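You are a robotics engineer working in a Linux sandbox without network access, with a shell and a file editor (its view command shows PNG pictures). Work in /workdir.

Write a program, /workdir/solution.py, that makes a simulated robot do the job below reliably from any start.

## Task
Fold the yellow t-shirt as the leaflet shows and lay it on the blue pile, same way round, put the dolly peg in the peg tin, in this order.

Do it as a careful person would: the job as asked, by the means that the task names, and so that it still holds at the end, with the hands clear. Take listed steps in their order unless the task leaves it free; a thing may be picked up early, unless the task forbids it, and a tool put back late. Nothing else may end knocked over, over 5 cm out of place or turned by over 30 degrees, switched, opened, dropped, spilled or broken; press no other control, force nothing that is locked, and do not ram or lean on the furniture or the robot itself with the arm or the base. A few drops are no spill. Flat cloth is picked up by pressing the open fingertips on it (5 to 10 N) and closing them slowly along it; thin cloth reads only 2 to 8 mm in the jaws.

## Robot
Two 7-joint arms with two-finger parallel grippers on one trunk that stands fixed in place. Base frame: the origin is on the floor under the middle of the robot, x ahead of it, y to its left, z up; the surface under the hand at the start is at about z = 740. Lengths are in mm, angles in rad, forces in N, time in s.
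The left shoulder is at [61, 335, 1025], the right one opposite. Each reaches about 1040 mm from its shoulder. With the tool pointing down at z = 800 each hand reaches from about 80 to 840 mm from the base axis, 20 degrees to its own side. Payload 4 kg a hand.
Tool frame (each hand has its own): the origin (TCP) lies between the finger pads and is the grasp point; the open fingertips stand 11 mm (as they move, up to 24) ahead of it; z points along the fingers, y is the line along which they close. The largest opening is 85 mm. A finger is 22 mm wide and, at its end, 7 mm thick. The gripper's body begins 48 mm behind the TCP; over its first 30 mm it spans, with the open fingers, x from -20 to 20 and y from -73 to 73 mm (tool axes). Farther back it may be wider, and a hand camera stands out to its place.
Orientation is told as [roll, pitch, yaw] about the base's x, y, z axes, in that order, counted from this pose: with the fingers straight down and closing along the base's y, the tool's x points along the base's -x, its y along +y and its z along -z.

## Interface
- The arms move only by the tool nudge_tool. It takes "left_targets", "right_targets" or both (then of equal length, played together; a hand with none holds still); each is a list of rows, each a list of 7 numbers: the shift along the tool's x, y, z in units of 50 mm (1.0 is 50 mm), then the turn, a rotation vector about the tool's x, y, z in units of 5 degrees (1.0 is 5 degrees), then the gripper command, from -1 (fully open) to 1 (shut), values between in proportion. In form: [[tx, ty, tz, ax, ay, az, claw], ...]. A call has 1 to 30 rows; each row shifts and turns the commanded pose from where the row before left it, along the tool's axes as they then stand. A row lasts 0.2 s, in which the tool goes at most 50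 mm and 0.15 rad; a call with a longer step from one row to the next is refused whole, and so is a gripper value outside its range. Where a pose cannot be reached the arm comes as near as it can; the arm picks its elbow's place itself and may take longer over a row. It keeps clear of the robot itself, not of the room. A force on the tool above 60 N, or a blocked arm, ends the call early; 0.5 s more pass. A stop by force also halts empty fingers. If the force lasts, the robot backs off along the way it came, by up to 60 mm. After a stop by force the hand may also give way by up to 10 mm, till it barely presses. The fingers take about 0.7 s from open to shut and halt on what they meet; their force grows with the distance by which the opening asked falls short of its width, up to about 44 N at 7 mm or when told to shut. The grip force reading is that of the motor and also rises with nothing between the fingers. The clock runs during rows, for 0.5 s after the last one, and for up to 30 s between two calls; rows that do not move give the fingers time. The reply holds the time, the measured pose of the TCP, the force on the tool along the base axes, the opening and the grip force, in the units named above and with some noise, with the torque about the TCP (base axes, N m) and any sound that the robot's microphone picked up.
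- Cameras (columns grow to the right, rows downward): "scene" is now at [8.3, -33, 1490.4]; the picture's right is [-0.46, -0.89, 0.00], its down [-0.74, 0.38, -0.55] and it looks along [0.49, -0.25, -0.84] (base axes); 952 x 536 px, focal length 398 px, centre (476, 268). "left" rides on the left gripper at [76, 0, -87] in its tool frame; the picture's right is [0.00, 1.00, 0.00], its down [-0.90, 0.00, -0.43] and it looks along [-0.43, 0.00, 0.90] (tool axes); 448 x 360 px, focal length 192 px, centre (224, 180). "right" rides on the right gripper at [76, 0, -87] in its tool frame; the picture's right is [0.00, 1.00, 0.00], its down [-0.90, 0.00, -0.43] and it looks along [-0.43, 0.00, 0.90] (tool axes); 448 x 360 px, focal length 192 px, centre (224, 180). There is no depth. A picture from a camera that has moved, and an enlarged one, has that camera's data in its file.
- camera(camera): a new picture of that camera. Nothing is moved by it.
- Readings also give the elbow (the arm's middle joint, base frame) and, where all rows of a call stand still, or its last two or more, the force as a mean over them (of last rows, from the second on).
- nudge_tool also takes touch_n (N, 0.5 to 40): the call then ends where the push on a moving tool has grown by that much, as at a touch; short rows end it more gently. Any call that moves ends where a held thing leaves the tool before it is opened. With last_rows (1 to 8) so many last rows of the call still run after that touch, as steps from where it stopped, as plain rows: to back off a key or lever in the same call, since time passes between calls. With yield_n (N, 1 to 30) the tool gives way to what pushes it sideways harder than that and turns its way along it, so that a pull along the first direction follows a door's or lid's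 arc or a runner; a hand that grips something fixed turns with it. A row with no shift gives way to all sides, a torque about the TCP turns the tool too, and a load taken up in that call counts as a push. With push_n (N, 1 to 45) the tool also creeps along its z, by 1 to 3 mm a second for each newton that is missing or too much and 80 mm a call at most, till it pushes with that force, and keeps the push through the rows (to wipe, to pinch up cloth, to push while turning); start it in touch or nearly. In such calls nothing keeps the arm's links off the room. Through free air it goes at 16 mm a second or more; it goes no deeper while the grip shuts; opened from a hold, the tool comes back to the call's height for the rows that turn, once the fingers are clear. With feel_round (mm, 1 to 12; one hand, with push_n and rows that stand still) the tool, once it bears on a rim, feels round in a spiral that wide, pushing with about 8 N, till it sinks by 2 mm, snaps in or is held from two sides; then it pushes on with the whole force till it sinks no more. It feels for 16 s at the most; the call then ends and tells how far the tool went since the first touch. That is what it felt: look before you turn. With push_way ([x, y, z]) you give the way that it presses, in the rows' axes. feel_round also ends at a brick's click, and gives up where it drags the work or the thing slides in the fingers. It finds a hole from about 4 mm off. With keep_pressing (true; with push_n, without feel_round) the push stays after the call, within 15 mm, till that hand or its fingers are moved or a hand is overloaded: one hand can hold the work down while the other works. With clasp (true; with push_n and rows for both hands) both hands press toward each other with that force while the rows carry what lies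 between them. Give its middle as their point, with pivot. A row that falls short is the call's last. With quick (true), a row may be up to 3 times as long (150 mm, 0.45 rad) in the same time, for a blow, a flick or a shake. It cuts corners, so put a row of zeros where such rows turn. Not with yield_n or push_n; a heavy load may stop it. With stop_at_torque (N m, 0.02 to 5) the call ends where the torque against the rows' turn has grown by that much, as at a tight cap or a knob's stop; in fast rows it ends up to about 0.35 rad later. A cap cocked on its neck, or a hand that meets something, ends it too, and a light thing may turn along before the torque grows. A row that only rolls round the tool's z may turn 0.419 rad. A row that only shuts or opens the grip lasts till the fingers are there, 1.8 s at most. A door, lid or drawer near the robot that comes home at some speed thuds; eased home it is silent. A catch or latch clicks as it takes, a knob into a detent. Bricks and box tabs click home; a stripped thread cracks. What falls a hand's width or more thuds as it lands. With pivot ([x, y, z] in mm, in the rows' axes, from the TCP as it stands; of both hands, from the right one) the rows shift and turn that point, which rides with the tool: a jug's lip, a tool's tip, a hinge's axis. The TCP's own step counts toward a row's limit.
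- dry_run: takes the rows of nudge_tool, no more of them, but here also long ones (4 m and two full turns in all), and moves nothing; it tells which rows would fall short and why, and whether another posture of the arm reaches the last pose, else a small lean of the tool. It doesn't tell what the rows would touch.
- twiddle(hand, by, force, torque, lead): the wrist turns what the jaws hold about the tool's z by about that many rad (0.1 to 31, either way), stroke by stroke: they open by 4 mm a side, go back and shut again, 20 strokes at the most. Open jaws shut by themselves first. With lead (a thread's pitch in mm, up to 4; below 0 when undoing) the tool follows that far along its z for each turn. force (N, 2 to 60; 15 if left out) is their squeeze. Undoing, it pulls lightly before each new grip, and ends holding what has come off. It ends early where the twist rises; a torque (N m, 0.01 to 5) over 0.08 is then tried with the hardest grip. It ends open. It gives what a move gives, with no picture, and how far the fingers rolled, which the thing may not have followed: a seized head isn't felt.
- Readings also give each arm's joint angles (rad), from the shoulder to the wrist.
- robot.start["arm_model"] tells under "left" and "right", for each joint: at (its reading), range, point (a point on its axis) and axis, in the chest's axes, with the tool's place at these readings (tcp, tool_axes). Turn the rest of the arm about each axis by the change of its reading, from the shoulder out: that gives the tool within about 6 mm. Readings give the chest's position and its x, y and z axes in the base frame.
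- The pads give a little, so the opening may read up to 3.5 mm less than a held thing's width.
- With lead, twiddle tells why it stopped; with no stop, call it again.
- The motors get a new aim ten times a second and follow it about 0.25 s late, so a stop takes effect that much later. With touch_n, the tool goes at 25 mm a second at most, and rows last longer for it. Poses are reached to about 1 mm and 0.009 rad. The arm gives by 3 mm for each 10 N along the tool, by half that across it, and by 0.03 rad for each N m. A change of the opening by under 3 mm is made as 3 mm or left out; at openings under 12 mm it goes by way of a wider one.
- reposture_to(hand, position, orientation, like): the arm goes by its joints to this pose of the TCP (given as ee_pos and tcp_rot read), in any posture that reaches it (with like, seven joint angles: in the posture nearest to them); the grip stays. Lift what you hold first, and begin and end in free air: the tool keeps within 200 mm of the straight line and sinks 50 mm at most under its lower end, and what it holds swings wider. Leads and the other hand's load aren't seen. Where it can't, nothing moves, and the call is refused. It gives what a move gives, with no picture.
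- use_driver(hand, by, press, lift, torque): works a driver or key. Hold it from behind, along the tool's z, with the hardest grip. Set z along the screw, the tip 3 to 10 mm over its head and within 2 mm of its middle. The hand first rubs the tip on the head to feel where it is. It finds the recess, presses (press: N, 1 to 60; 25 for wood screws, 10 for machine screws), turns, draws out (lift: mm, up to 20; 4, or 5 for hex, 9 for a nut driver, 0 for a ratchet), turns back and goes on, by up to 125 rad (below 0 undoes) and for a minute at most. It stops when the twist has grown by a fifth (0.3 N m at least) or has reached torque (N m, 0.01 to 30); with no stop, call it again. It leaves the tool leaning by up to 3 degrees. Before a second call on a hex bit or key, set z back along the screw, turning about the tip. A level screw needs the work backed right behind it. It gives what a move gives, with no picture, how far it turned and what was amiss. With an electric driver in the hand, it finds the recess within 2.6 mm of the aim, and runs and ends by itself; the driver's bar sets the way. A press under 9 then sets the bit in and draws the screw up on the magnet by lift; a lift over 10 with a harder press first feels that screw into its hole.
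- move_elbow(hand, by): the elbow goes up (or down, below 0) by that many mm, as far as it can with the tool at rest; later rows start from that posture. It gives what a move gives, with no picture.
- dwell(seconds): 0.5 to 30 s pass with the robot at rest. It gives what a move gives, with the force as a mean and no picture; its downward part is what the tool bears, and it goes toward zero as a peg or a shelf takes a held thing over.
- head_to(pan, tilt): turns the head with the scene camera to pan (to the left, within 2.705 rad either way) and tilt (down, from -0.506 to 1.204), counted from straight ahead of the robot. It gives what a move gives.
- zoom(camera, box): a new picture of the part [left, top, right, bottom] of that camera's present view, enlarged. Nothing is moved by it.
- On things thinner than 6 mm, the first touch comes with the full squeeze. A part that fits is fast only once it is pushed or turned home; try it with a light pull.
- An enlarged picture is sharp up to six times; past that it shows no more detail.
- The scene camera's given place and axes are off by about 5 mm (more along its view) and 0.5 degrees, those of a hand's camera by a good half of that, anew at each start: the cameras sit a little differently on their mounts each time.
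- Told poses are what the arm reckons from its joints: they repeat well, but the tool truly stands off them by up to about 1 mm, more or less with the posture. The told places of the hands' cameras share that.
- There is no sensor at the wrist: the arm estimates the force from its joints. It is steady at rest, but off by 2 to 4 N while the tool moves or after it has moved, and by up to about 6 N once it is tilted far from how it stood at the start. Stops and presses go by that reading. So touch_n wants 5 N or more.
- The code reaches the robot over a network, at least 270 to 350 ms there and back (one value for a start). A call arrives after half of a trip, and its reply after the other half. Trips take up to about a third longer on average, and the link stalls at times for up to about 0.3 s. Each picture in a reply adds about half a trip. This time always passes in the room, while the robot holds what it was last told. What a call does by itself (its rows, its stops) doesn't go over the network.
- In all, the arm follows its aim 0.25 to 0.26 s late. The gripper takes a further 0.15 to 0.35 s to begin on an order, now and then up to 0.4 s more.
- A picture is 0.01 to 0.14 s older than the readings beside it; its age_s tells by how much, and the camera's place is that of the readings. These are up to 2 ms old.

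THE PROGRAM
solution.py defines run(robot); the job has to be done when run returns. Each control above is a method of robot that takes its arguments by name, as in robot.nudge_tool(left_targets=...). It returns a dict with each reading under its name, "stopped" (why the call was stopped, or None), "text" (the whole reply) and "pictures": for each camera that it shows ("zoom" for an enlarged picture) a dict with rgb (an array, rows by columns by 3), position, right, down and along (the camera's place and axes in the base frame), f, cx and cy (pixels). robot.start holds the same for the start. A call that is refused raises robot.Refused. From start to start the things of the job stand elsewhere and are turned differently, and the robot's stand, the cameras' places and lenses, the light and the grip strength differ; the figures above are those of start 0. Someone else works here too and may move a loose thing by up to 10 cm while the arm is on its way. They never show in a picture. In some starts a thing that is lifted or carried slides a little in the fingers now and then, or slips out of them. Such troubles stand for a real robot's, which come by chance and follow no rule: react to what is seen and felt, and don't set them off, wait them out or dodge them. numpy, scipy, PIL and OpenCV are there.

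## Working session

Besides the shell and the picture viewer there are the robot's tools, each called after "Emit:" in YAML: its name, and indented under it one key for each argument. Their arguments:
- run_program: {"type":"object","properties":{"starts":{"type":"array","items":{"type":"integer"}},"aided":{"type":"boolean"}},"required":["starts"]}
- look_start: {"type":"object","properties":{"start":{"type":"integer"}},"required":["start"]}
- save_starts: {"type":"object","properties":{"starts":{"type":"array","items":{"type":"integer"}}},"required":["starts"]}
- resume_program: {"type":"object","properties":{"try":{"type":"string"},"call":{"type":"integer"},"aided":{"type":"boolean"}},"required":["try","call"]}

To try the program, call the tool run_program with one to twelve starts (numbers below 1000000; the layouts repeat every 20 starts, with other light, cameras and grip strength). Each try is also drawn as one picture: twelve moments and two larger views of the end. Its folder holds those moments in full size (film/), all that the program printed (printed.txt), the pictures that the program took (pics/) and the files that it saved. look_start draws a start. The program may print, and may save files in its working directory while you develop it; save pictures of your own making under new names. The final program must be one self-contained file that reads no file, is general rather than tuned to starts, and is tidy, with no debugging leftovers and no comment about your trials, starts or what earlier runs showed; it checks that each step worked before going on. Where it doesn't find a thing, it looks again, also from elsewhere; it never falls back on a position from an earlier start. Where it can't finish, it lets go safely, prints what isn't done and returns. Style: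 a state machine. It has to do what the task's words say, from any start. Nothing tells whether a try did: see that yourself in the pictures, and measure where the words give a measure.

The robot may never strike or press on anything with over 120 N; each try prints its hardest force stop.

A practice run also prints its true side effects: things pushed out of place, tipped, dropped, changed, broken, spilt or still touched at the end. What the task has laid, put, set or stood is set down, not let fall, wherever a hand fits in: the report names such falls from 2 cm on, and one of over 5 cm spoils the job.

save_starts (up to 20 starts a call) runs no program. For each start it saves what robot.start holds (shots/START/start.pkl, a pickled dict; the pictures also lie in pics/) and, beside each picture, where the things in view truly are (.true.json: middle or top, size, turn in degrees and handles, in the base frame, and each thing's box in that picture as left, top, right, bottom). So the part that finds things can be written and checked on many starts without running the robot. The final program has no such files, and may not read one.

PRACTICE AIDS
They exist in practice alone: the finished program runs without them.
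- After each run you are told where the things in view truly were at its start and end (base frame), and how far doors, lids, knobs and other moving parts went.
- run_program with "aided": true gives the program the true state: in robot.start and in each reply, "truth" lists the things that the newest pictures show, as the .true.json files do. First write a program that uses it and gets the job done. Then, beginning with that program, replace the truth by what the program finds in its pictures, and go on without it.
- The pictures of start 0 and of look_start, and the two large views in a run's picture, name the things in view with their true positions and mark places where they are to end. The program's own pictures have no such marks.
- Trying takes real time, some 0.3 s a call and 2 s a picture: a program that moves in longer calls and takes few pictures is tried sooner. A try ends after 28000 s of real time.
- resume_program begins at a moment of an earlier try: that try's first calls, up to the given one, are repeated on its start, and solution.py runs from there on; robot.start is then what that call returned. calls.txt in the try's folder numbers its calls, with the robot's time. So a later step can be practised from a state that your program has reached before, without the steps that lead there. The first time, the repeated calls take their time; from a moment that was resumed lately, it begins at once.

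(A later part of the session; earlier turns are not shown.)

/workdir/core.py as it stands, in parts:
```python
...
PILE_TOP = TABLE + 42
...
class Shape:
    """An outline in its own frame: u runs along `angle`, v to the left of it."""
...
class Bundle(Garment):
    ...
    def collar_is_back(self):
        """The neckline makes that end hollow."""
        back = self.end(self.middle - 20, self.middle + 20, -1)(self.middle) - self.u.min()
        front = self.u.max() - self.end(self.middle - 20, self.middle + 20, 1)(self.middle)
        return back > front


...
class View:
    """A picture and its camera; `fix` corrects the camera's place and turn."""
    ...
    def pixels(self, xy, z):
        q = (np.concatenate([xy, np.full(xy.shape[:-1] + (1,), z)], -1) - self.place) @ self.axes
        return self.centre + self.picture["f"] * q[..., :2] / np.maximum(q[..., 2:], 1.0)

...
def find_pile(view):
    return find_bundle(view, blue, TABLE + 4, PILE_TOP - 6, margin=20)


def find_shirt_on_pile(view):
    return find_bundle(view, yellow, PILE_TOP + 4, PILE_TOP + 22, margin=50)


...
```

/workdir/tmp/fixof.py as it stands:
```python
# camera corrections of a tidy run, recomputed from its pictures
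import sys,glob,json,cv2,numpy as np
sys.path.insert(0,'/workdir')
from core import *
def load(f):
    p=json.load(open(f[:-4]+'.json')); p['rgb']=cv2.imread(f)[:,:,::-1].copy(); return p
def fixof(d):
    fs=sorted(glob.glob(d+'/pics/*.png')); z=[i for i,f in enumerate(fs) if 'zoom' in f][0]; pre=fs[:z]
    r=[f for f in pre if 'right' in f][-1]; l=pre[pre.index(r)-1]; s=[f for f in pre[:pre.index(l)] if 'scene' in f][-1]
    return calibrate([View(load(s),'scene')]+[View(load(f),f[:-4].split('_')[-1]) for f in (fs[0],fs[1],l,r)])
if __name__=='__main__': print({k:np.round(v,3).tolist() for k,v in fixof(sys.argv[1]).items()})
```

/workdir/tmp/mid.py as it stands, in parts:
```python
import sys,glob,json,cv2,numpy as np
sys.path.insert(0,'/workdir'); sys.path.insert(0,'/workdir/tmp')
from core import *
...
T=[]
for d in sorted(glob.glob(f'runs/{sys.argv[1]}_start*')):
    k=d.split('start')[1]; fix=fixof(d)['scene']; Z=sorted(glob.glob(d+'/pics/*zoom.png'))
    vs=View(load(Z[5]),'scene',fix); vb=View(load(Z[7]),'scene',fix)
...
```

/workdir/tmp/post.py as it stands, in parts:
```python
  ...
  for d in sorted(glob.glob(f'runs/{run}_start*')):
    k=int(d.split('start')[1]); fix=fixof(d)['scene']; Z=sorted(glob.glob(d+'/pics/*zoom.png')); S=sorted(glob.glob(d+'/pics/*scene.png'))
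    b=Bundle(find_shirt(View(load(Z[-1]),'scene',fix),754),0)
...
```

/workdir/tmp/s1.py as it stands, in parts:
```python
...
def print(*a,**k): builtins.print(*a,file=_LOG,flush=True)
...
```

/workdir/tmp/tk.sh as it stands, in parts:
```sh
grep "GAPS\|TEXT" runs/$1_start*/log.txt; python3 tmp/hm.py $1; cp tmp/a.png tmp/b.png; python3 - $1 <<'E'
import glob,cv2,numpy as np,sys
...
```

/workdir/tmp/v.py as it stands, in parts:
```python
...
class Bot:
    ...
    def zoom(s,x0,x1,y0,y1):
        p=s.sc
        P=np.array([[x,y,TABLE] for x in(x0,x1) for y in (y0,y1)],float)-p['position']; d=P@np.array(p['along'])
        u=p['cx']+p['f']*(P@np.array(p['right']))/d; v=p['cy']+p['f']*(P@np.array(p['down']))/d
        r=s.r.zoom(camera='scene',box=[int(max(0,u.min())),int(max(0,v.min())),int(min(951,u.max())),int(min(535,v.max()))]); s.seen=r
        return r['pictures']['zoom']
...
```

```bash
cd /workdir && cmp core.py solution.py && cmp solution.py runs/070_start15000/solution.py && echo same; for d in runs/070_*; do echo "== $d"; cat $d/printed.txt; done
cat > tmp/fin5.py <<'EOF'
# final state from the hands-raised pictures: pile before, shirt after the pats and after each tuck
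import sys,glob,json,cv2,numpy as np
sys.path.insert(0,'/workdir'); sys.path.insert(0,'/workdir/tmp')
from core import *
from fixof import fixof,load
tiles=[]
for d in sorted(glob.glob(f'runs/{sys.argv[1]}_start*')):
    k=int(d.split('start')[1]); fix=fixof(d)['scene']; Z=sorted(glob.glob(d+'/pics/*zoom.png')); S=sorted(glob.glob(d+'/pics/*scene.png'))
    pile=find_pile(View(load([f for f in S if f<Z[-1]][-1]),'scene',fix))
    after=[f for f in S if f>Z[-1]][2:]
    num=lambda f:int(f.split('/')[-1][:3])
    use=[after[0]]
    for f in after[1:]:
        if num(f)-num(use[-1])>6 and len(use)==after.index(f): use.append(f)
    for f in use:
        v=View(load(f),'scene',fix); s=find_shirt_on_pile(v); laid=Shape(s.outline,pile.angle)
        g=lambda a,b,q:np.percentile(a,q)-np.percentile(b,q)
        print(k,f[-13:-10],'size %.0fx%.0f (pile %.0fx%.0f) turn %4.1f | edges: collar %3.0f near %3.0f sides %3.0f %3.0f | furthest out %3.0f %3.0f %3.0f %3.0f | collar back %s'%(2*s.half,s.length,2*pile.half,pile.length,s.angle-pile.angle,-g(laid.u,pile.u,3),g(laid.u,pile.u,97),-g(laid.v,pile.v,3),g(laid.v,pile.v,97),-g(laid.u,pile.u,0),g(laid.u,pile.u,100),-g(laid.v,pile.v,0),g(laid.v,pile.v,100),s.collar_is_back()))
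        Sc=1.7;N=480
        ii,jj=np.mgrid[0:N,0:N]
        xy=pile.centre+((ii-N/2)/Sc)[...,None]*pile.eu+((jj-N/2)/Sc)[...,None]*pile.ev
        uv=v.pixels(xy,PILE_TOP+12).astype('f4')
        im=cv2.remap(v.picture['rgb'],uv[...,0],uv[...,1],cv2.INTER_CUBIC)[...,::-1].copy()
        for o,c in((pile.outline,(255,255,0)),(s.outline,(0,0,255))):
            q=np.c_[(o-pile.centre)@pile.ev,(o-pile.centre)@pile.eu]*Sc+N/2
            cv2.polylines(im,[q.astype('i4')],True,c,1)
        cv2.putText(im,f'{k} {f[-13:-10]}',(5,22),0,.7,(255,255,255),2); tiles.append(im)
while len(tiles)%4: tiles.append(0*tiles[0])
cv2.imwrite('tmp/a.png',np.vstack([np.hstack(tiles[i:i+4]) for i in range(0,len(tiles),4)]))
EOF
python3 tmp/fin5.py 070; python3 tmp/mid.py 070
```

```text
same
== runs/070_start15000
== runs/070_start15001
== runs/070_start15003
== runs/070_start15006
== runs/070_start15010
== runs/070_start15011
== runs/070_start15012
== runs/070_start15013
== runs/070_start15014
== runs/070_start15015
== runs/070_start15017
== runs/070_start15019
15000 138 size 169x217 (pile 172x217) turn  3.4 | edges: collar   2 near  -3 sides   9   1 | furthest out   1  -3  15   1 | collar back True
15000 149 size 168x215 (pile 172x217) turn  2.6 | edges: collar   2 near  -3 sides   4   2 | furthest out   1  -3   7   1 | collar back True
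15001 117 size 164x214 (pile 172x217) turn -0.4 | edges: collar  -2 near  -3 sides   5   0 | furthest out  -0  -4   8   0 | collar back True
15003 123 size 187x209 (pile 173x217) turn  1.2 | edges: collar  -4 near  -5 sides  17   3 | furthest out  -2  -5  18   4 | collar back True
15003 134 size 185x210 (pile 173x217) turn -0.0 | edges: collar  -4 near  -5 sides  12   4 | furthest out  -2  -5  13   4 | collar back True
15003 145 size 184x211 (pile 173x217) turn -0.7 | edges: collar  -5 near  -5 sides  11   4 | furthest out  -2  -5  11   4 | collar back True
15006 139 size 169x215 (pile 174x219) turn -0.2 | edges: collar  -5 near   1 sides   3   4 | furthest out  -3   1   5   5 | collar back True
15010 117 size 168x209 (pile 173x216) turn  0.1 | edges: collar  -3 near  -6 sides  -1   3 | furthest out  -2  -5   3   3 | collar back True
15011 138 size 167x221 (pile 175x221) turn  3.7 | edges: collar   1 near  -2 sides   4  -1 | furthest out  -1  -2  11  -1 | collar back True
15012 116 size 171x217 (pile 172x219) turn  0.6 | edges: collar   2 near  -1 sides   2   5 | furthest out   1  -2   2   6 | collar back True
15013 138 size 170x216 (pile 172x219) turn  1.5 | edges: collar   2 near  -3 sides   3   3 | furthest out   2  -3   4   4 | collar back True
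15014 136 size 174x210 (pile 171x216) turn -2.4 | edges: collar   2 near  -7 sides   1  10 | furthest out   1  -7   5  10 | collar back True
15015 119 size 164x214 (pile 172x220) turn -0.2 | edges: collar  -6 near  -1 sides   0   0 | furthest out  -5  -1   1   0 | collar back True
15017 117 size 169x214 (pile 173x218) turn -0.3 | edges: collar  -2 near  -2 sides  -2   5 | furthest out  -2  -2  -1   4 | collar back True
15019 118 size 175x215 (pile 173x219) turn  3.8 | edges: collar  -2 near  -2 sides  19  -4 | furthest out   0  -2  21  -1 | collar back True
15019 129 size 175x214 (pile 173x219) turn  0.2 | edges: collar  -5 near   1 sides   8   2 | furthest out  -4   1   9   2 | collar back True
15000 strip len 443 width collar 172 waist 171 hem 172 | bundle 176x229
15001 strip len 445 width collar 174 waist 170 hem 165 | bundle 174x229
15003 strip len 426 width collar 191 waist 187 hem 177 | bundle 188x208
15006 strip len 440 width collar 181 waist 175 hem 172 | bundle 177x220
15010 strip len 447 width collar 172 waist 172 hem 170 | bundle 173x225
15011 strip len 440 width collar 179 waist 173 hem 161 | bundle 175x228
15012 strip len 445 width collar 172 waist 174 hem 188 | bundle 178x233
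15013 strip len 439 width collar 171 waist 172 hem 170 | bundle 173x223
15014 strip len 443 width collar 186 waist 182 hem 180 | bundle 183x226
15015 strip len 447 width collar 163 waist 163 hem 159 | bundle 165x224
15017 strip len 444 width collar 172 waist 171 hem 175 | bundle 176x225
15019 strip len 443 width collar 183 waist 178 hem 163 | bundle 181x223
```

View /workdir/tmp/a.png

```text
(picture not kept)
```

```bash
cd /workdir && for k in 15003 15001; do echo == $k; head -72 runs/070_start$k/calls.txt | awk '{printf "%s:%s ", $1, substr($4,1,4)} END {print ""}'; done; grep -c zoom runs/070_*/calls.txt
```

```text
== 15003
1:head 2:repo 3:repo 4:came 5:came 6:came 7:nudg 8:came 9:came 10:came 11:nudg 12:nudg 13:nudg 14:nudg 15:nudg 16:nudg 17:nudg 18:nudg 19:nudg 20:nudg 21:repo 22:repo 23:zoom 24:zoom 25:nudg 26:came 27:nudg 28:nudg 29:nudg 30:nudg 31:nudg 32:nudg 33:nudg 34:repo 35:repo 36:zoom 37:zoom 38:nudg 39:came 40:nudg 41:nudg 42:nudg 43:nudg 44:nudg 45:nudg 46:nudg 47:repo 48:repo 49:zoom 50:zoom 51:nudg 52:came 53:nudg 54:nudg 55:nudg 56:nudg 57:nudg 58:nudg 59:nudg 60:nudg 61:nudg 62:repo 63:repo 64:zoom 65:nudg 66:came 67:nudg 68:zoom 69:nudg 70:came 71:nudg 72:nudg 
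== 15001
1:head 2:repo 3:repo 4:came 5:came 6:came 7:nudg 8:came 9:came 10:came 11:nudg 12:nudg 13:nudg 14:nudg 15:nudg 16:nudg 17:nudg 18:repo 19:repo 20:zoom 21:zoom 22:nudg 23:came 24:nudg 25:nudg 26:nudg 27:nudg 28:nudg 29:nudg 30:nudg 31:repo 32:repo 33:zoom 34:zoom 35:nudg 36:came 37:nudg 38:nudg 39:nudg 40:nudg 41:nudg 42:nudg 43:nudg 44:repo 45:repo 46:zoom 47:zoom 48:nudg 49:came 50:nudg 51:nudg 52:nudg 53:nudg 54:nudg 55:nudg 56:repo 57:repo 58:zoom 59:nudg 60:came 61:nudg 62:zoom 63:nudg 64:came 65:nudg 66:nudg 67:nudg 68:nudg 69:came 70:nudg 71:nudg 72:nudg 
runs/070_start15000/calls.txt:8
runs/070_start15001/calls.txt:8
runs/070_start15003/calls.txt:8
runs/070_start15006/calls.txt:8
runs/070_start15010/calls.txt:8
runs/070_start15011/calls.txt:8
runs/070_start15012/calls.txt:8
runs/070_start15013/calls.txt:8
runs/070_start15014/calls.txt:8
runs/070_start15015/calls.txt:8
runs/070_start15017/calls.txt:8
runs/070_start15019/calls.txt:8
```

View /workdir/runs/070_start15003/film.png

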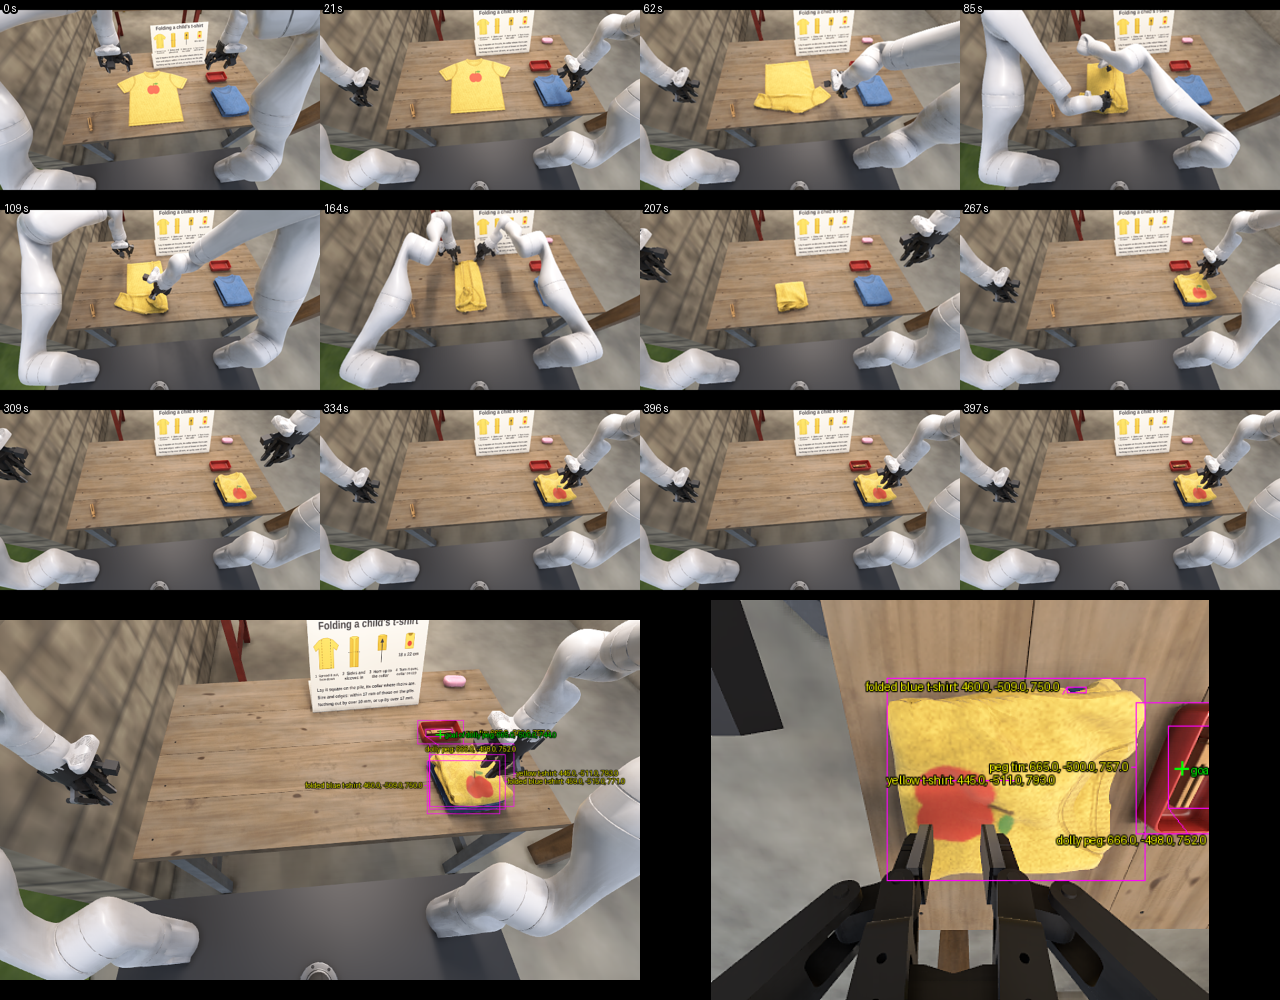

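Emit:
run_program:
  starts: [15002,15004,15005,15007,15008,15009,15016,15018,16000,16003,16006,16014]

```text
start 15002: the program ran to its end; ended at 379 s after 151 calls; force stops 0; side effects: none; picture: runs/071_start15002/film.png
truly, at the start (base frame, mm): yellow t-shirt middle [435.0, 1.0, 742.0], its own corners (two of the hem, then the upper outer ends) [[199.0, 161.0, 742.0], [209.0, -172.0, 742.0], [557.0, -248.0, 743.0], [542.0, 257.0, 743.0]], the middle of its top edge [638.0, 7.0, 742.0], 100% lying open; dolly peg middle [455.0, 287.0, 748.0], turned -177.0 degrees; peg tin top [565.0, -400.0, 744.0], turned -90.0 degrees; folded blue t-shirt middle [368.0, -362.0, 771.0], turned -99.0 degrees; peg tin middle [565.0, -400.0, 757.0], turned -90.0 degrees; folded blue t-shirt middle [366.0, -363.0, 750.0], turned -102.0 degrees; leaflet middle [810.0, -109.0, 873.0], turned -86.0 degrees
truly, at the end (base frame, mm): yellow t-shirt middle [353.0, -356.0, 794.0], its own corners (two of the hem, then the upper outer ends) [[455.0, -324.0, 786.0], [426.0, -400.0, 788.0], [387.0, -312.0, 795.0], [363.0, -403.0, 790.0]], the middle of its top edge [466.0, -376.0, 783.0], 27% lying open; dolly peg middle [566.0, -398.0, 752.0], turned 90.0 degrees; peg tin top [565.0, -400.0, 744.0], turned -90.0 degrees; folded blue t-shirt middle [368.0, -361.0, 771.0], turned -99.0 degrees; folded blue t-shirt middle [366.0, -363.0, 750.0], turned -102.0 degrees; peg tin middle [565.0, -400.0, 757.0], turned -90.0 degrees

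start 15004: the program ran to its end; ended at 362 s after 145 calls; force stops 0; side effects: none; picture: runs/071_start15004/film.png
truly, at the start (base frame, mm): yellow t-shirt middle [452.0, -47.0, 742.0], its own corners (two of the hem, then the upper outer ends) [[222.0, 121.0, 742.0], [219.0, -211.0, 742.0], [565.0, -300.0, 743.0], [569.0, 204.0, 743.0]], the middle of its top edge [655.0, -49.0, 742.0], 100% lying open; dolly peg middle [300.0, 179.0, 748.0], turned -107.0 degrees; peg tin top [565.0, -450.0, 744.0], turned -90.0 degrees; folded blue t-shirt middle [360.0, -410.0, 771.0], turned -103.0 degrees; peg tin middle [565.0, -450.0, 757.0], turned -90.0 degrees; folded blue t-shirt middle [359.0, -408.0, 750.0], turned -106.0 degrees
truly, at the end (base frame, mm): yellow t-shirt middle [348.0, -406.0, 794.0], its own corners (two of the hem, then the upper outer ends) [[445.0, -396.0, 786.0], [428.0, -474.0, 785.0], [384.0, -362.0, 798.0], [358.0, -459.0, 790.0]], the middle of its top edge [459.0, -438.0, 783.0], 27% lying open; dolly peg middle [564.0, -451.0, 752.0], turned -90.0 degrees; peg tin top [565.0, -450.0, 744.0], turned -90.0 degrees; folded blue t-shirt middle [360.0, -410.0, 771.0], turned -103.0 degrees; folded blue t-shirt middle [359.0, -408.0, 750.0], turned -106.0 degrees; peg tin middle [565.0, -450.0, 757.0], turned -90.0 degrees

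start 15005: the program ran to its end; ended at 377 s after 147 calls; force stops 0; side effects: none; picture: runs/071_start15005/film.png
truly, at the start (base frame, mm): yellow t-shirt middle [533.0, -109.0, 742.0], its own corners (two of the hem, then the upper outer ends) [[300.0, 55.0, 742.0], [303.0, -278.0, 742.0], [650.0, -360.0, 743.0], [645.0, 144.0, 743.0]], the middle of its top edge [736.0, -107.0, 742.0], 100% lying open; dolly peg middle [392.0, 236.0, 748.0], turned -58.0 degrees; peg tin top [615.0, -500.0, 744.0], turned -90.0 degrees; folded blue t-shirt middle [406.0, -457.0, 771.0], turned -104.0 degrees; folded blue t-shirt middle [404.0, -455.0, 750.0], turned -107.0 degrees; peg tin middle [615.0, -500.0, 757.0], turned -90.0 degrees; leaflet middle [849.0, -172.0, 873.0], turned -94.0 degrees
truly, at the end (base frame, mm): yellow t-shirt middle [396.0, -449.0, 795.0], its own corners (two of the hem, then the upper outer ends) [[498.0, -436.0, 786.0], [461.0, -489.0, 784.0], [433.0, -412.0, 798.0], [413.0, -489.0, 794.0]], the middle of its top edge [505.0, -479.0, 783.0], 27% lying open; dolly peg middle [613.0, -497.0, 752.0], turned -90.0 degrees; peg tin top [615.0, -500.0, 744.0], turned -90.0 degrees; folded blue t-shirt middle [406.0, -457.0, 771.0], turned -104.0 degrees; folded blue t-shirt middle [404.0, -455.0, 750.0], turned -107.0 degrees; peg tin middle [615.0, -500.0, 757.0], turned -90.0 degrees

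start 15007: the program ran to its end; ended at 334 s after 126 calls; force stops 0; side effects: none; picture: runs/071_start15007/film.png
truly, at the start (base frame, mm): yellow t-shirt middle [530.0, 24.0, 742.0], its own corners (two of the hem, then the upper outer ends) [[307.0, 202.0, 742.0], [291.0, -131.0, 742.0], [633.0, -233.0, 743.0], [657.0, 271.0, 743.0]], the middle of its top edge [733.0, 15.0, 742.0], 100% lying open; dolly peg middle [452.0, 417.0, 748.0], turned 168.0 degrees; peg tin top [615.0, -400.0, 744.0], turned -90.0 degrees; folded blue t-shirt middle [388.0, -339.0, 771.0], turned -93.0 degrees; folded blue t-shirt middle [386.0, -339.0, 750.0], turned -96.0 degrees; peg tin middle [615.0, -400.0, 757.0], turned -90.0 degrees; leaflet middle [861.0, -151.0, 873.0], turned -86.0 degrees
truly, at the end (base frame, mm): yellow t-shirt middle [370.0, -335.0, 794.0], its own corners (two of the hem, then the upper outer ends) [[480.0, -306.0, 790.0], [454.0, -358.0, 790.0], [399.0, -300.0, 794.0], [388.0, -387.0, 792.0]], the middle of its top edge [483.0, -335.0, 784.0], 27% lying open; dolly peg middle [614.0, -398.0, 752.0], turned 90.0 degrees; peg tin top [615.0, -400.0, 744.0], turned -90.0 degrees; folded blue t-shirt middle [388.0, -339.0, 771.0], turned -93.0 degrees; folded blue t-shirt middle [386.0, -339.0, 750.0], turned -96.0 degrees; peg tin middle [615.0, -400.0, 757.0], turned -90.0 degrees

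start 15008: the program ran to its end; ended at 327 s after 126 calls; force stops 0; side effects: none; picture: runs/071_start15008/film.png
truly, at the start (base frame, mm): yellow t-shirt middle [439.0, 69.0, 742.0], its own corners (two of the hem, then the upper outer ends) [[212.0, 242.0, 742.0], [203.0, -91.0, 742.0], [547.0, -187.0, 743.0], [561.0, 318.0, 743.0]], the middle of its top edge [642.0, 63.0, 742.0], 100% lying open; dolly peg middle [435.0, 383.0, 748.0], turned -42.0 degrees; peg tin top [565.0, -350.0, 744.0], turned -90.0 degrees; peg tin middle [565.0, -350.0, 757.0], turned -90.0 degrees; folded blue t-shirt middle [378.0, -365.0, 771.0], turned -92.0 degrees; folded blue t-shirt middle [377.0, -363.0, 750.0], turned -94.0 degrees; leaflet middle [811.0, 17.0, 873.0], turned -89.0 degrees
truly, at the end (base frame, mm): yellow t-shirt middle [366.0, -363.0, 794.0], its own corners (two of the hem, then the upper outer ends) [[469.0, -322.0, 791.0], [443.0, -394.0, 788.0], [397.0, -309.0, 796.0], [378.0, -404.0, 791.0]], the middle of its top edge [481.0, -367.0, 783.0], 26% lying open; dolly peg middle [564.0, -350.0, 752.0], turned -90.0 degrees; peg tin top [565.0, -350.0, 744.0], turned -90.0 degrees; folded blue t-shirt middle [378.0, -365.0, 771.0], turned -92.0 degrees; folded blue t-shirt middle [377.0, -363.0, 750.0], turned -94.0 degrees; peg tin middle [565.0, -350.0, 757.0], turned -90.0 degrees

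start 15009: the program ran to its end; ended at 362 s after 145 calls; force stops 0; side effects: none; picture: runs/071_start15009/film.png
truly, at the start (base frame, mm): yellow t-shirt middle [483.0, 53.0, 742.0], its own corners (two of the hem, then the upper outer ends) [[255.0, 224.0, 742.0], [248.0, -109.0, 742.0], [593.0, -202.0, 743.0], [603.0, 303.0, 743.0]], the middle of its top edge [686.0, 49.0, 742.0], 100% lying open; dolly peg middle [285.0, 287.0, 748.0], turned -123.0 degrees; peg tin top [615.0, -400.0, 744.0], turned -90.0 degrees; folded blue t-shirt middle [403.0, -415.0, 771.0], turned -100.0 degrees; peg tin middle [615.0, -400.0, 757.0], turned -90.0 degrees; folded blue t-shirt middle [401.0, -416.0, 750.0], turned -102.0 degrees; leaflet middle [869.0, -146.0, 873.0], turned -86.0 degrees
truly, at the end (base frame, mm): yellow t-shirt middle [388.0, -414.0, 793.0], its own corners (two of the hem, then the upper outer ends) [[468.0, -397.0, 788.0], [451.0, -453.0, 792.0], [458.0, -391.0, 797.0], [421.0, -464.0, 790.0]], the middle of its top edge [507.0, -444.0, 783.0], 28% lying open; dolly peg middle [616.0, -404.0, 752.0], turned -90.0 degrees; peg tin top [615.0, -400.0, 744.0], turned -90.0 degrees; folded blue t-shirt middle [402.0, -415.0, 771.0], turned -100.0 degrees; folded blue t-shirt middle [401.0, -416.0, 750.0], turned -102.0 degrees; peg tin middle [615.0, -400.0, 757.0], turned -90.0 degrees

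start 15016: the program ran to its end; ended at 354 s after 136 calls; force stops 0; side effects: none; picture: runs/071_start15016/film.png
truly, at the start (base frame, mm): yellow t-shirt middle [458.0, -29.0, 742.0], its own corners (two of the hem, then the upper outer ends) [[220.0, 128.0, 742.0], [234.0, -205.0, 742.0], [583.0, -276.0, 743.0], [562.0, 228.0, 743.0]], the middle of its top edge [661.0, -21.0, 742.0], 100% lying open; dolly peg middle [391.0, 320.0, 748.0], turned 38.0 degrees; peg tin top [565.0, -450.0, 744.0], turned -90.0 degrees; peg tin middle [565.0, -450.0, 757.0], turned -90.0 degrees; folded blue t-shirt middle [366.0, -467.0, 771.0], turned -101.0 degrees; folded blue t-shirt middle [365.0, -467.0, 750.0], turned -104.0 degrees; leaflet middle [802.0, -50.0, 873.0], turned -89.0 degrees
truly, at the end (base frame, mm): yellow t-shirt middle [358.0, -463.0, 793.0], its own corners (two of the hem, then the upper outer ends) [[464.0, -433.0, 787.0], [442.0, -522.0, 787.0], [392.0, -440.0, 794.0], [374.0, -503.0, 790.0]], the middle of its top edge [468.0, -495.0, 783.0], 28% lying open; dolly peg middle [563.0, -448.0, 752.0], turned 90.0 degrees; peg tin top [565.0, -450.0, 744.0], turned -90.0 degrees; folded blue t-shirt middle [366.0, -467.0, 771.0], turned -101.0 degrees; folded blue t-shirt middle [365.0, -467.0, 750.0], turned -104.0 degrees; peg tin middle [565.0, -450.0, 757.0], turned -90.0 degrees

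start 15018: the program ran to its end; ended at 330 s after 135 calls; force stops 0; side effects: none; picture: runs/071_start15018/film.png
truly, at the start (base frame, mm): yellow t-shirt middle [497.0, -7.0, 742.0], its own corners (two of the hem, then the upper outer ends) [[266.0, 159.0, 742.0], [266.0, -174.0, 742.0], [612.0, -260.0, 743.0], [612.0, 245.0, 743.0]], the middle of its top edge [700.0, -7.0, 742.0], 100% lying open; dolly peg middle [459.0, 395.0, 748.0], turned -46.0 degrees; peg tin top [615.0, -400.0, 744.0], turned -90.0 degrees; folded blue t-shirt middle [380.0, -356.0, 771.0], turned -90.0 degrees; folded blue t-shirt middle [379.0, -354.0, 750.0], turned -93.0 degrees; peg tin middle [615.0, -400.0, 757.0], turned -90.0 degrees
truly, at the end (base frame, mm): yellow t-shirt middle [367.0, -357.0, 794.0], its own corners (two of the hem, then the upper outer ends) [[452.0, -324.0, 789.0], [444.0, -406.0, 790.0], [360.0, -347.0, 806.0], [383.0, -379.0, 789.0]], the middle of its top edge [481.0, -354.0, 783.0], 27% lying open; dolly peg middle [617.0, -399.0, 752.0], turned -91.0 degrees; peg tin top [615.0, -400.0, 744.0], turned -90.0 degrees; folded blue t-shirt middle [380.0, -356.0, 771.0], turned -90.0 degrees; folded blue t-shirt middle [379.0, -354.0, 750.0], turned -93.0 degrees; peg tin middle [615.0, -400.0, 757.0], turned -90.0 degrees

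start 16000: the program ran to its end; ended at 393 s after 165 calls; force stops 0; side effects: none; picture: runs/071_start16000/film.png
truly, at the start (base frame, mm): yellow t-shirt middle [542.0, -52.0, 742.0], its own corners (two of the hem, then the upper outer ends) [[306.0, 108.0, 742.0], [315.0, -225.0, 742.0], [664.0, -301.0, 743.0], [650.0, 203.0, 743.0]], the middle of its top edge [745.0, -46.0, 742.0], 100% lying open; dolly peg middle [459.0, 180.0, 748.0], turned -19.0 degrees; peg tin top [665.0, -450.0, 744.0], turned -90.0 degrees; folded blue t-shirt middle [457.0, -426.0, 771.0], turned -83.0 degrees; folded blue t-shirt middle [457.0, -419.0, 750.0], turned -86.0 degrees; peg tin middle [665.0, -450.0, 757.0], turned -90.0 degrees
truly, at the end (base frame, mm): yellow t-shirt middle [446.0, -422.0, 793.0], its own corners (two of the hem, then the upper outer ends) [[529.0, -370.0, 787.0], [538.0, -444.0, 789.0], [477.0, -367.0, 798.0], [487.0, -458.0, 791.0]], the middle of its top edge [563.0, -408.0, 783.0], 28% lying open; dolly peg middle [664.0, -450.0, 752.0], turned -90.0 degrees; peg tin top [665.0, -450.0, 744.0], turned -90.0 degrees; folded blue t-shirt middle [457.0, -426.0, 771.0], turned -83.0 degrees; folded blue t-shirt middle [457.0, -419.0, 750.0], turned -86.0 degrees; peg tin middle [665.0, -450.0, 757.0], turned -90.0 degrees

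start 16003: the program ran to its end; ended at 341 s after 127 calls; force stops 0; side effects: none; picture: runs/071_start16003/film.png
truly, at the start (base frame, mm): yellow t-shirt middle [578.0, -29.0, 742.0], its own corners (two of the hem, then the upper outer ends) [[349.0, 140.0, 742.0], [345.0, -193.0, 742.0], [690.0, -283.0, 743.0], [696.0, 222.0, 743.0]], the middle of its top edge [781.0, -32.0, 742.0], 100% lying open; dolly peg middle [383.0, 363.0, 748.0], turned -163.0 degrees; peg tin top [665.0, -500.0, 744.0], turned -90.0 degrees; folded blue t-shirt middle [459.0, -515.0, 771.0], turned -86.0 degrees; folded blue t-shirt middle [460.0, -509.0, 750.0], turned -88.0 degrees; peg tin middle [665.0, -500.0, 757.0], turned -90.0 degrees
truly, at the end (base frame, mm): yellow t-shirt middle [449.0, -517.0, 794.0], its own corners (two of the hem, then the upper outer ends) [[549.0, -451.0, 787.0], [552.0, -573.0, 787.0], [477.0, -487.0, 796.0], [466.0, -555.0, 790.0]], the middle of its top edge [557.0, -515.0, 783.0], 28% lying open; dolly peg middle [662.0, -499.0, 752.0], turned 90.0 degrees; peg tin top [665.0, -500.0, 744.0], turned -90.0 degrees; folded blue t-shirt middle [459.0, -515.0, 771.0], turned -86.0 degrees; folded blue t-shirt middle [460.0, -509.0, 750.0], turned -88.0 degrees; peg tin middle [665.0, -500.0, 757.0], turned -90.0 degrees

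start 16006: the program ran to its end; ended at 354 s after 145 calls; force stops 0; side effects: none; picture: runs/071_start16006/film.png
truly, at the start (base frame, mm): yellow t-shirt middle [469.0, 37.0, 742.0], its own corners (two of the hem, then the upper outer ends) [[238.0, 204.0, 742.0], [237.0, -129.0, 742.0], [583.0, -216.0, 743.0], [585.0, 289.0, 743.0]], the middle of its top edge [672.0, 36.0, 742.0], 100% lying open; dolly peg middle [291.0, 329.0, 748.0], turned -128.0 degrees; peg tin top [565.0, -350.0, 744.0], turned -90.0 degrees; folded blue t-shirt middle [339.0, -274.0, 771.0], turned -93.0 degrees; folded blue t-shirt middle [337.0, -273.0, 750.0], turned -95.0 degrees; peg tin middle [565.0, -350.0, 757.0], turned -90.0 degrees; leaflet middle [819.0, -48.0, 873.0], turned -90.0 degrees
truly, at the end (base frame, mm): yellow t-shirt middle [322.0, -275.0, 794.0], its own corners (two of the hem, then the upper outer ends) [[414.0, -248.0, 786.0], [401.0, -310.0, 787.0], [355.0, -228.0, 798.0], [327.0, -317.0, 797.0]], the middle of its top edge [438.0, -290.0, 783.0], 27% lying open; dolly peg middle [565.0, -349.0, 752.0], turned -90.0 degrees; peg tin top [565.0, -350.0, 744.0], turned -90.0 degrees; folded blue t-shirt middle [339.0, -274.0, 771.0], turned -93.0 degrees; peg tin middle [565.0, -350.0, 757.0], turned -90.0 degrees; folded blue t-shirt middle [337.0, -273.0, 750.0], turned -95.0 degrees

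start 16014: the program ran to its end; ended at 386 s after 155 calls; force stops 0; side effects: none; picture: runs/071_start16014/film.png
truly, at the start (base frame, mm): yellow t-shirt middle [549.0, -119.0, 742.0], its own corners (two of the hem, then the upper outer ends) [[338.0, 73.0, 742.0], [300.0, -257.0, 742.0], [634.0, -383.0, 743.0], [692.0, 119.0, 743.0]], the middle of its top edge [751.0, -142.0, 742.0], 100% lying open; dolly peg middle [383.0, 164.0, 748.0], turned 134.0 degrees; peg tin top [665.0, -550.0, 744.0], turned -90.0 degrees; folded blue t-shirt middle [439.0, -575.0, 771.0], turned -88.0 degrees; folded blue t-shirt middle [437.0, -571.0, 750.0], turned -91.0 degrees; peg tin middle [665.0, -550.0, 757.0], turned -90.0 degrees
truly, at the end (base frame, mm): yellow t-shirt middle [430.0, -573.0, 793.0], its own corners (two of the hem, then the upper outer ends) [[521.0, -516.0, 787.0], [520.0, -617.0, 788.0], [455.0, -534.0, 795.0], [473.0, -608.0, 792.0]], the middle of its top edge [544.0, -572.0, 783.0], 28% lying open; dolly peg middle [664.0, -548.0, 752.0], turned 89.0 degrees; peg tin top [665.0, -550.0, 744.0], turned -90.0 degrees; folded blue t-shirt middle [439.0, -575.0, 771.0], turned -88.0 degrees; folded blue t-shirt middle [437.0, -571.0, 750.0], turned -91.0 degrees; peg tin middle [665.0, -550.0, 757.0], turned -90.0 degrees
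```

```bash
cd /workdir; for d in runs/071_*; do echo "== $d $(cat $d/printed.txt)"; done; python3 tmp/fin5.py 071; for k in 15002 15005 15018 16000 16003; do echo == $k; awk '{printf "%s", substr($4,1,1)} END {print ""}' runs/071_start$k/calls.txt; done; echo == ref 15004 15008;  for k in 15004 15008; do awk '{printf "%s", substr($4,1,1)} END {print ""}' runs/071_start$k/calls.txt; done
```

```text
== runs/071_start15002 
== runs/071_start15004 
== runs/071_start15005 
== runs/071_start15007 
== runs/071_start15008 
== runs/071_start15009 
== runs/071_start15016 
== runs/071_start15018 
== runs/071_start16000 
== runs/071_start16003 
== runs/071_start16006 
== runs/071_start16014 
15002 137 size 173x214 (pile 174x218) turn  1.1 | edges: collar  -3 near   0 sides   6   0 | furthest out  -3   0   6   1 | collar back True
15004 136 size 166x209 (pile 174x218) turn -2.3 | edges: collar  -3 near  -5 sides  -4   3 | furthest out  -2  -5  -3   3 | collar back True
15005 138 size 169x211 (pile 172x212) turn  1.5 | edges: collar   2 near  -3 sides  11  -3 | furthest out   1  -3  12  -4 | collar back True
15007 116 size 171x212 (pile 174x217) turn  3.2 | edges: collar  -8 near   1 sides   7  -3 | furthest out  -6   1  10  -0 | collar back True
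15008 116 size 166x213 (pile 174x217) turn -1.1 | edges: collar  -2 near  -4 sides  -2   1 | furthest out  -1  -3  -1   2 | collar back True
15009 138 size 173x219 (pile 176x220) turn  0.9 | edges: collar  -2 near   2 sides   1   4 | furthest out  -2   2   1   4 | collar back True
15016 116 size 182x213 (pile 169x213) turn  1.1 | edges: collar   0 near  -2 sides  18   7 | furthest out   2  -2  18   7 | collar back True
15016 127 size 180x210 (pile 169x213) turn -0.6 | edges: collar   1 near  -2 sides  11   7 | furthest out  -0  -2  12   7 | collar back True
15018 127 size 171x213 (pile 173x218) turn -1.2 | edges: collar  -2 near  -2 sides  -1   0 | furthest out  -2  -2   5  -1 | collar back True
16000 138 size 173x220 (pile 173x219) turn  3.3 | edges: collar   3 near  -2 sides  15  -4 | furthest out   2  -2  18  -4 | collar back True
16000 149 size 173x222 (pile 173x219) turn  3.6 | edges: collar   3 near  -2 sides  12  -4 | furthest out   3  -2  14  -4 | collar back True
16000 160 size 173x219 (pile 173x219) turn  3.3 | edges: collar   2 near  -2 sides  12  -4 | furthest out   2  -2  13  -4 | collar back True
16003 117 size 176x207 (pile 174x219) turn -1.1 | edges: collar  -2 near  -8 sides   2   6 | furthest out  -4  -8   3   6 | collar back True
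16006 138 size 164x220 (pile 175x219) turn -0.2 | edges: collar  -3 near   2 sides  -8   4 | furthest out  -1   2  -7   5 | collar back True
16014 138 size 179x213 (pile 172x217) turn -1.7 | edges: collar   2 near  -6 sides  10   6 | furthest out   1  -6  14   7 | collar back True
16014 149 size 179x212 (pile 172x217) turn -1.8 | edges: collar   2 near  -6 sides   8   7 | furthest out   1  -6   8   7 | collar back True
== 15002
hrrccccnncnnnnnnnnrhrrcccncccnnnnnnnrrzzncnnnnnnnrrzzncnnnnnnnrrzzncnnnnnnrrzncnzncnnnncnnnnrrnnnnnnnnnnnnnrrncnccncncnncnnnnnnnnrccncnnncnnnnncnnnnrcc
== 15005
hrrccccnncnnnnnnnnrhrrcccncccnnnnnnnrrzzncnnnnnnnrrzzncnnnnnnnrrzzncnnnnnnrrzncnzncnnnncnnnnrrnnnnnnnnnnnnnrrncncccnncnnnnnnnnrccnncncnnnnncnnnnrcc
== 15018
hrrcccncccnnnnnnnnnnnnnrrzzncnnnnnnnrrzzncnnnnnnnrrzzncnnnnnnnnnrrzncnzncnnnncnnnnrrnnnnnnnnnnnnnrrncncccnncnnnnnnnnrccnncnnnnncnnnnrcc
== 16000
hrrccccnncnnnnnnnnrhrrcccncccnnnnnnnrrzzncnnnnnnnrrzzncnnnnnnnrrzzncnnnnnnrrzncnzncnnnncnnnnrrnnnnnnnnnnnnnrrncnnnnnnrrncnnnnnnrrncncccnncnnnnnnnnrccnncnnnnncnnnnrcc
== 16003
hrrcccncccnnnnnnnrrzzncnnnnnnnrrzzncnnnnnnnnrrzzncnnnnnnrrzncnzncnnnncnnnnrrnnnnnnnnnnnnnrrncncccnncnnnnnnnnrccnncnnnnncnnnnrcc
== ref 15004 15008
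hrrccccnncnnnnnnnnrhrrcccncccnnnnnnnrrzzncnnnnnnnrrzzncnnnnnnnrrzzncnnnnnnrrzncnzncnnnncnnnnrrnnnnnnnnnnnnnrrncncccnncnnnnnnnnrccnncnnnnncnnnnrcc
hrrcccncccnnnnnnnrrzzncnnnnnnnrrzzncnnnnnnnrrzzncnnnnnnrrzncnzncnnnncnnnnrrnnnnnnnnnnnnnrrncncccnncnnnnnnnnrccnncnnnnncnnnnrcc
```

View /workdir/tmp/a.png

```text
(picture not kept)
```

```bash
cd /workdir && cmp solution.py runs/070_start15000/solution.py && cmp solution.py runs/071_start16014/solution.py && echo "identical to the version tried"; grep -n -E "\bopen\(|pickle|imread|imwrite|np\.load|truth|sleep|TODO" solution.py || echo "no file access, no aids, no leftovers"; grep -n "print(" solution.py; python3 -m py_compile solution.py && echo compiles
```

```text
identical to the version tried
no file access, no aids, no leftovers
595:def shows_print(view, outline):
813:                print("Not done:", "; ".join(step.value for step in steps[steps.index(state):-1]))
818:                print(f"Could not {state.value}: {trouble}")
840:                print(f"While letting go: {trouble}")
849:        if self.visits[State.TURN_FACE_DOWN] and not shows_print(self.overview, outline):
854:            print("The pile's collar does not seem to point away from the robot.")
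892:        if shows_print(self.eyes.last, shirt.outline):
1115:            print(f"Not done: an edge of the shirt lies {np.max(np.abs(gaps)):.0f} mm off the pile's.")
compiles
```

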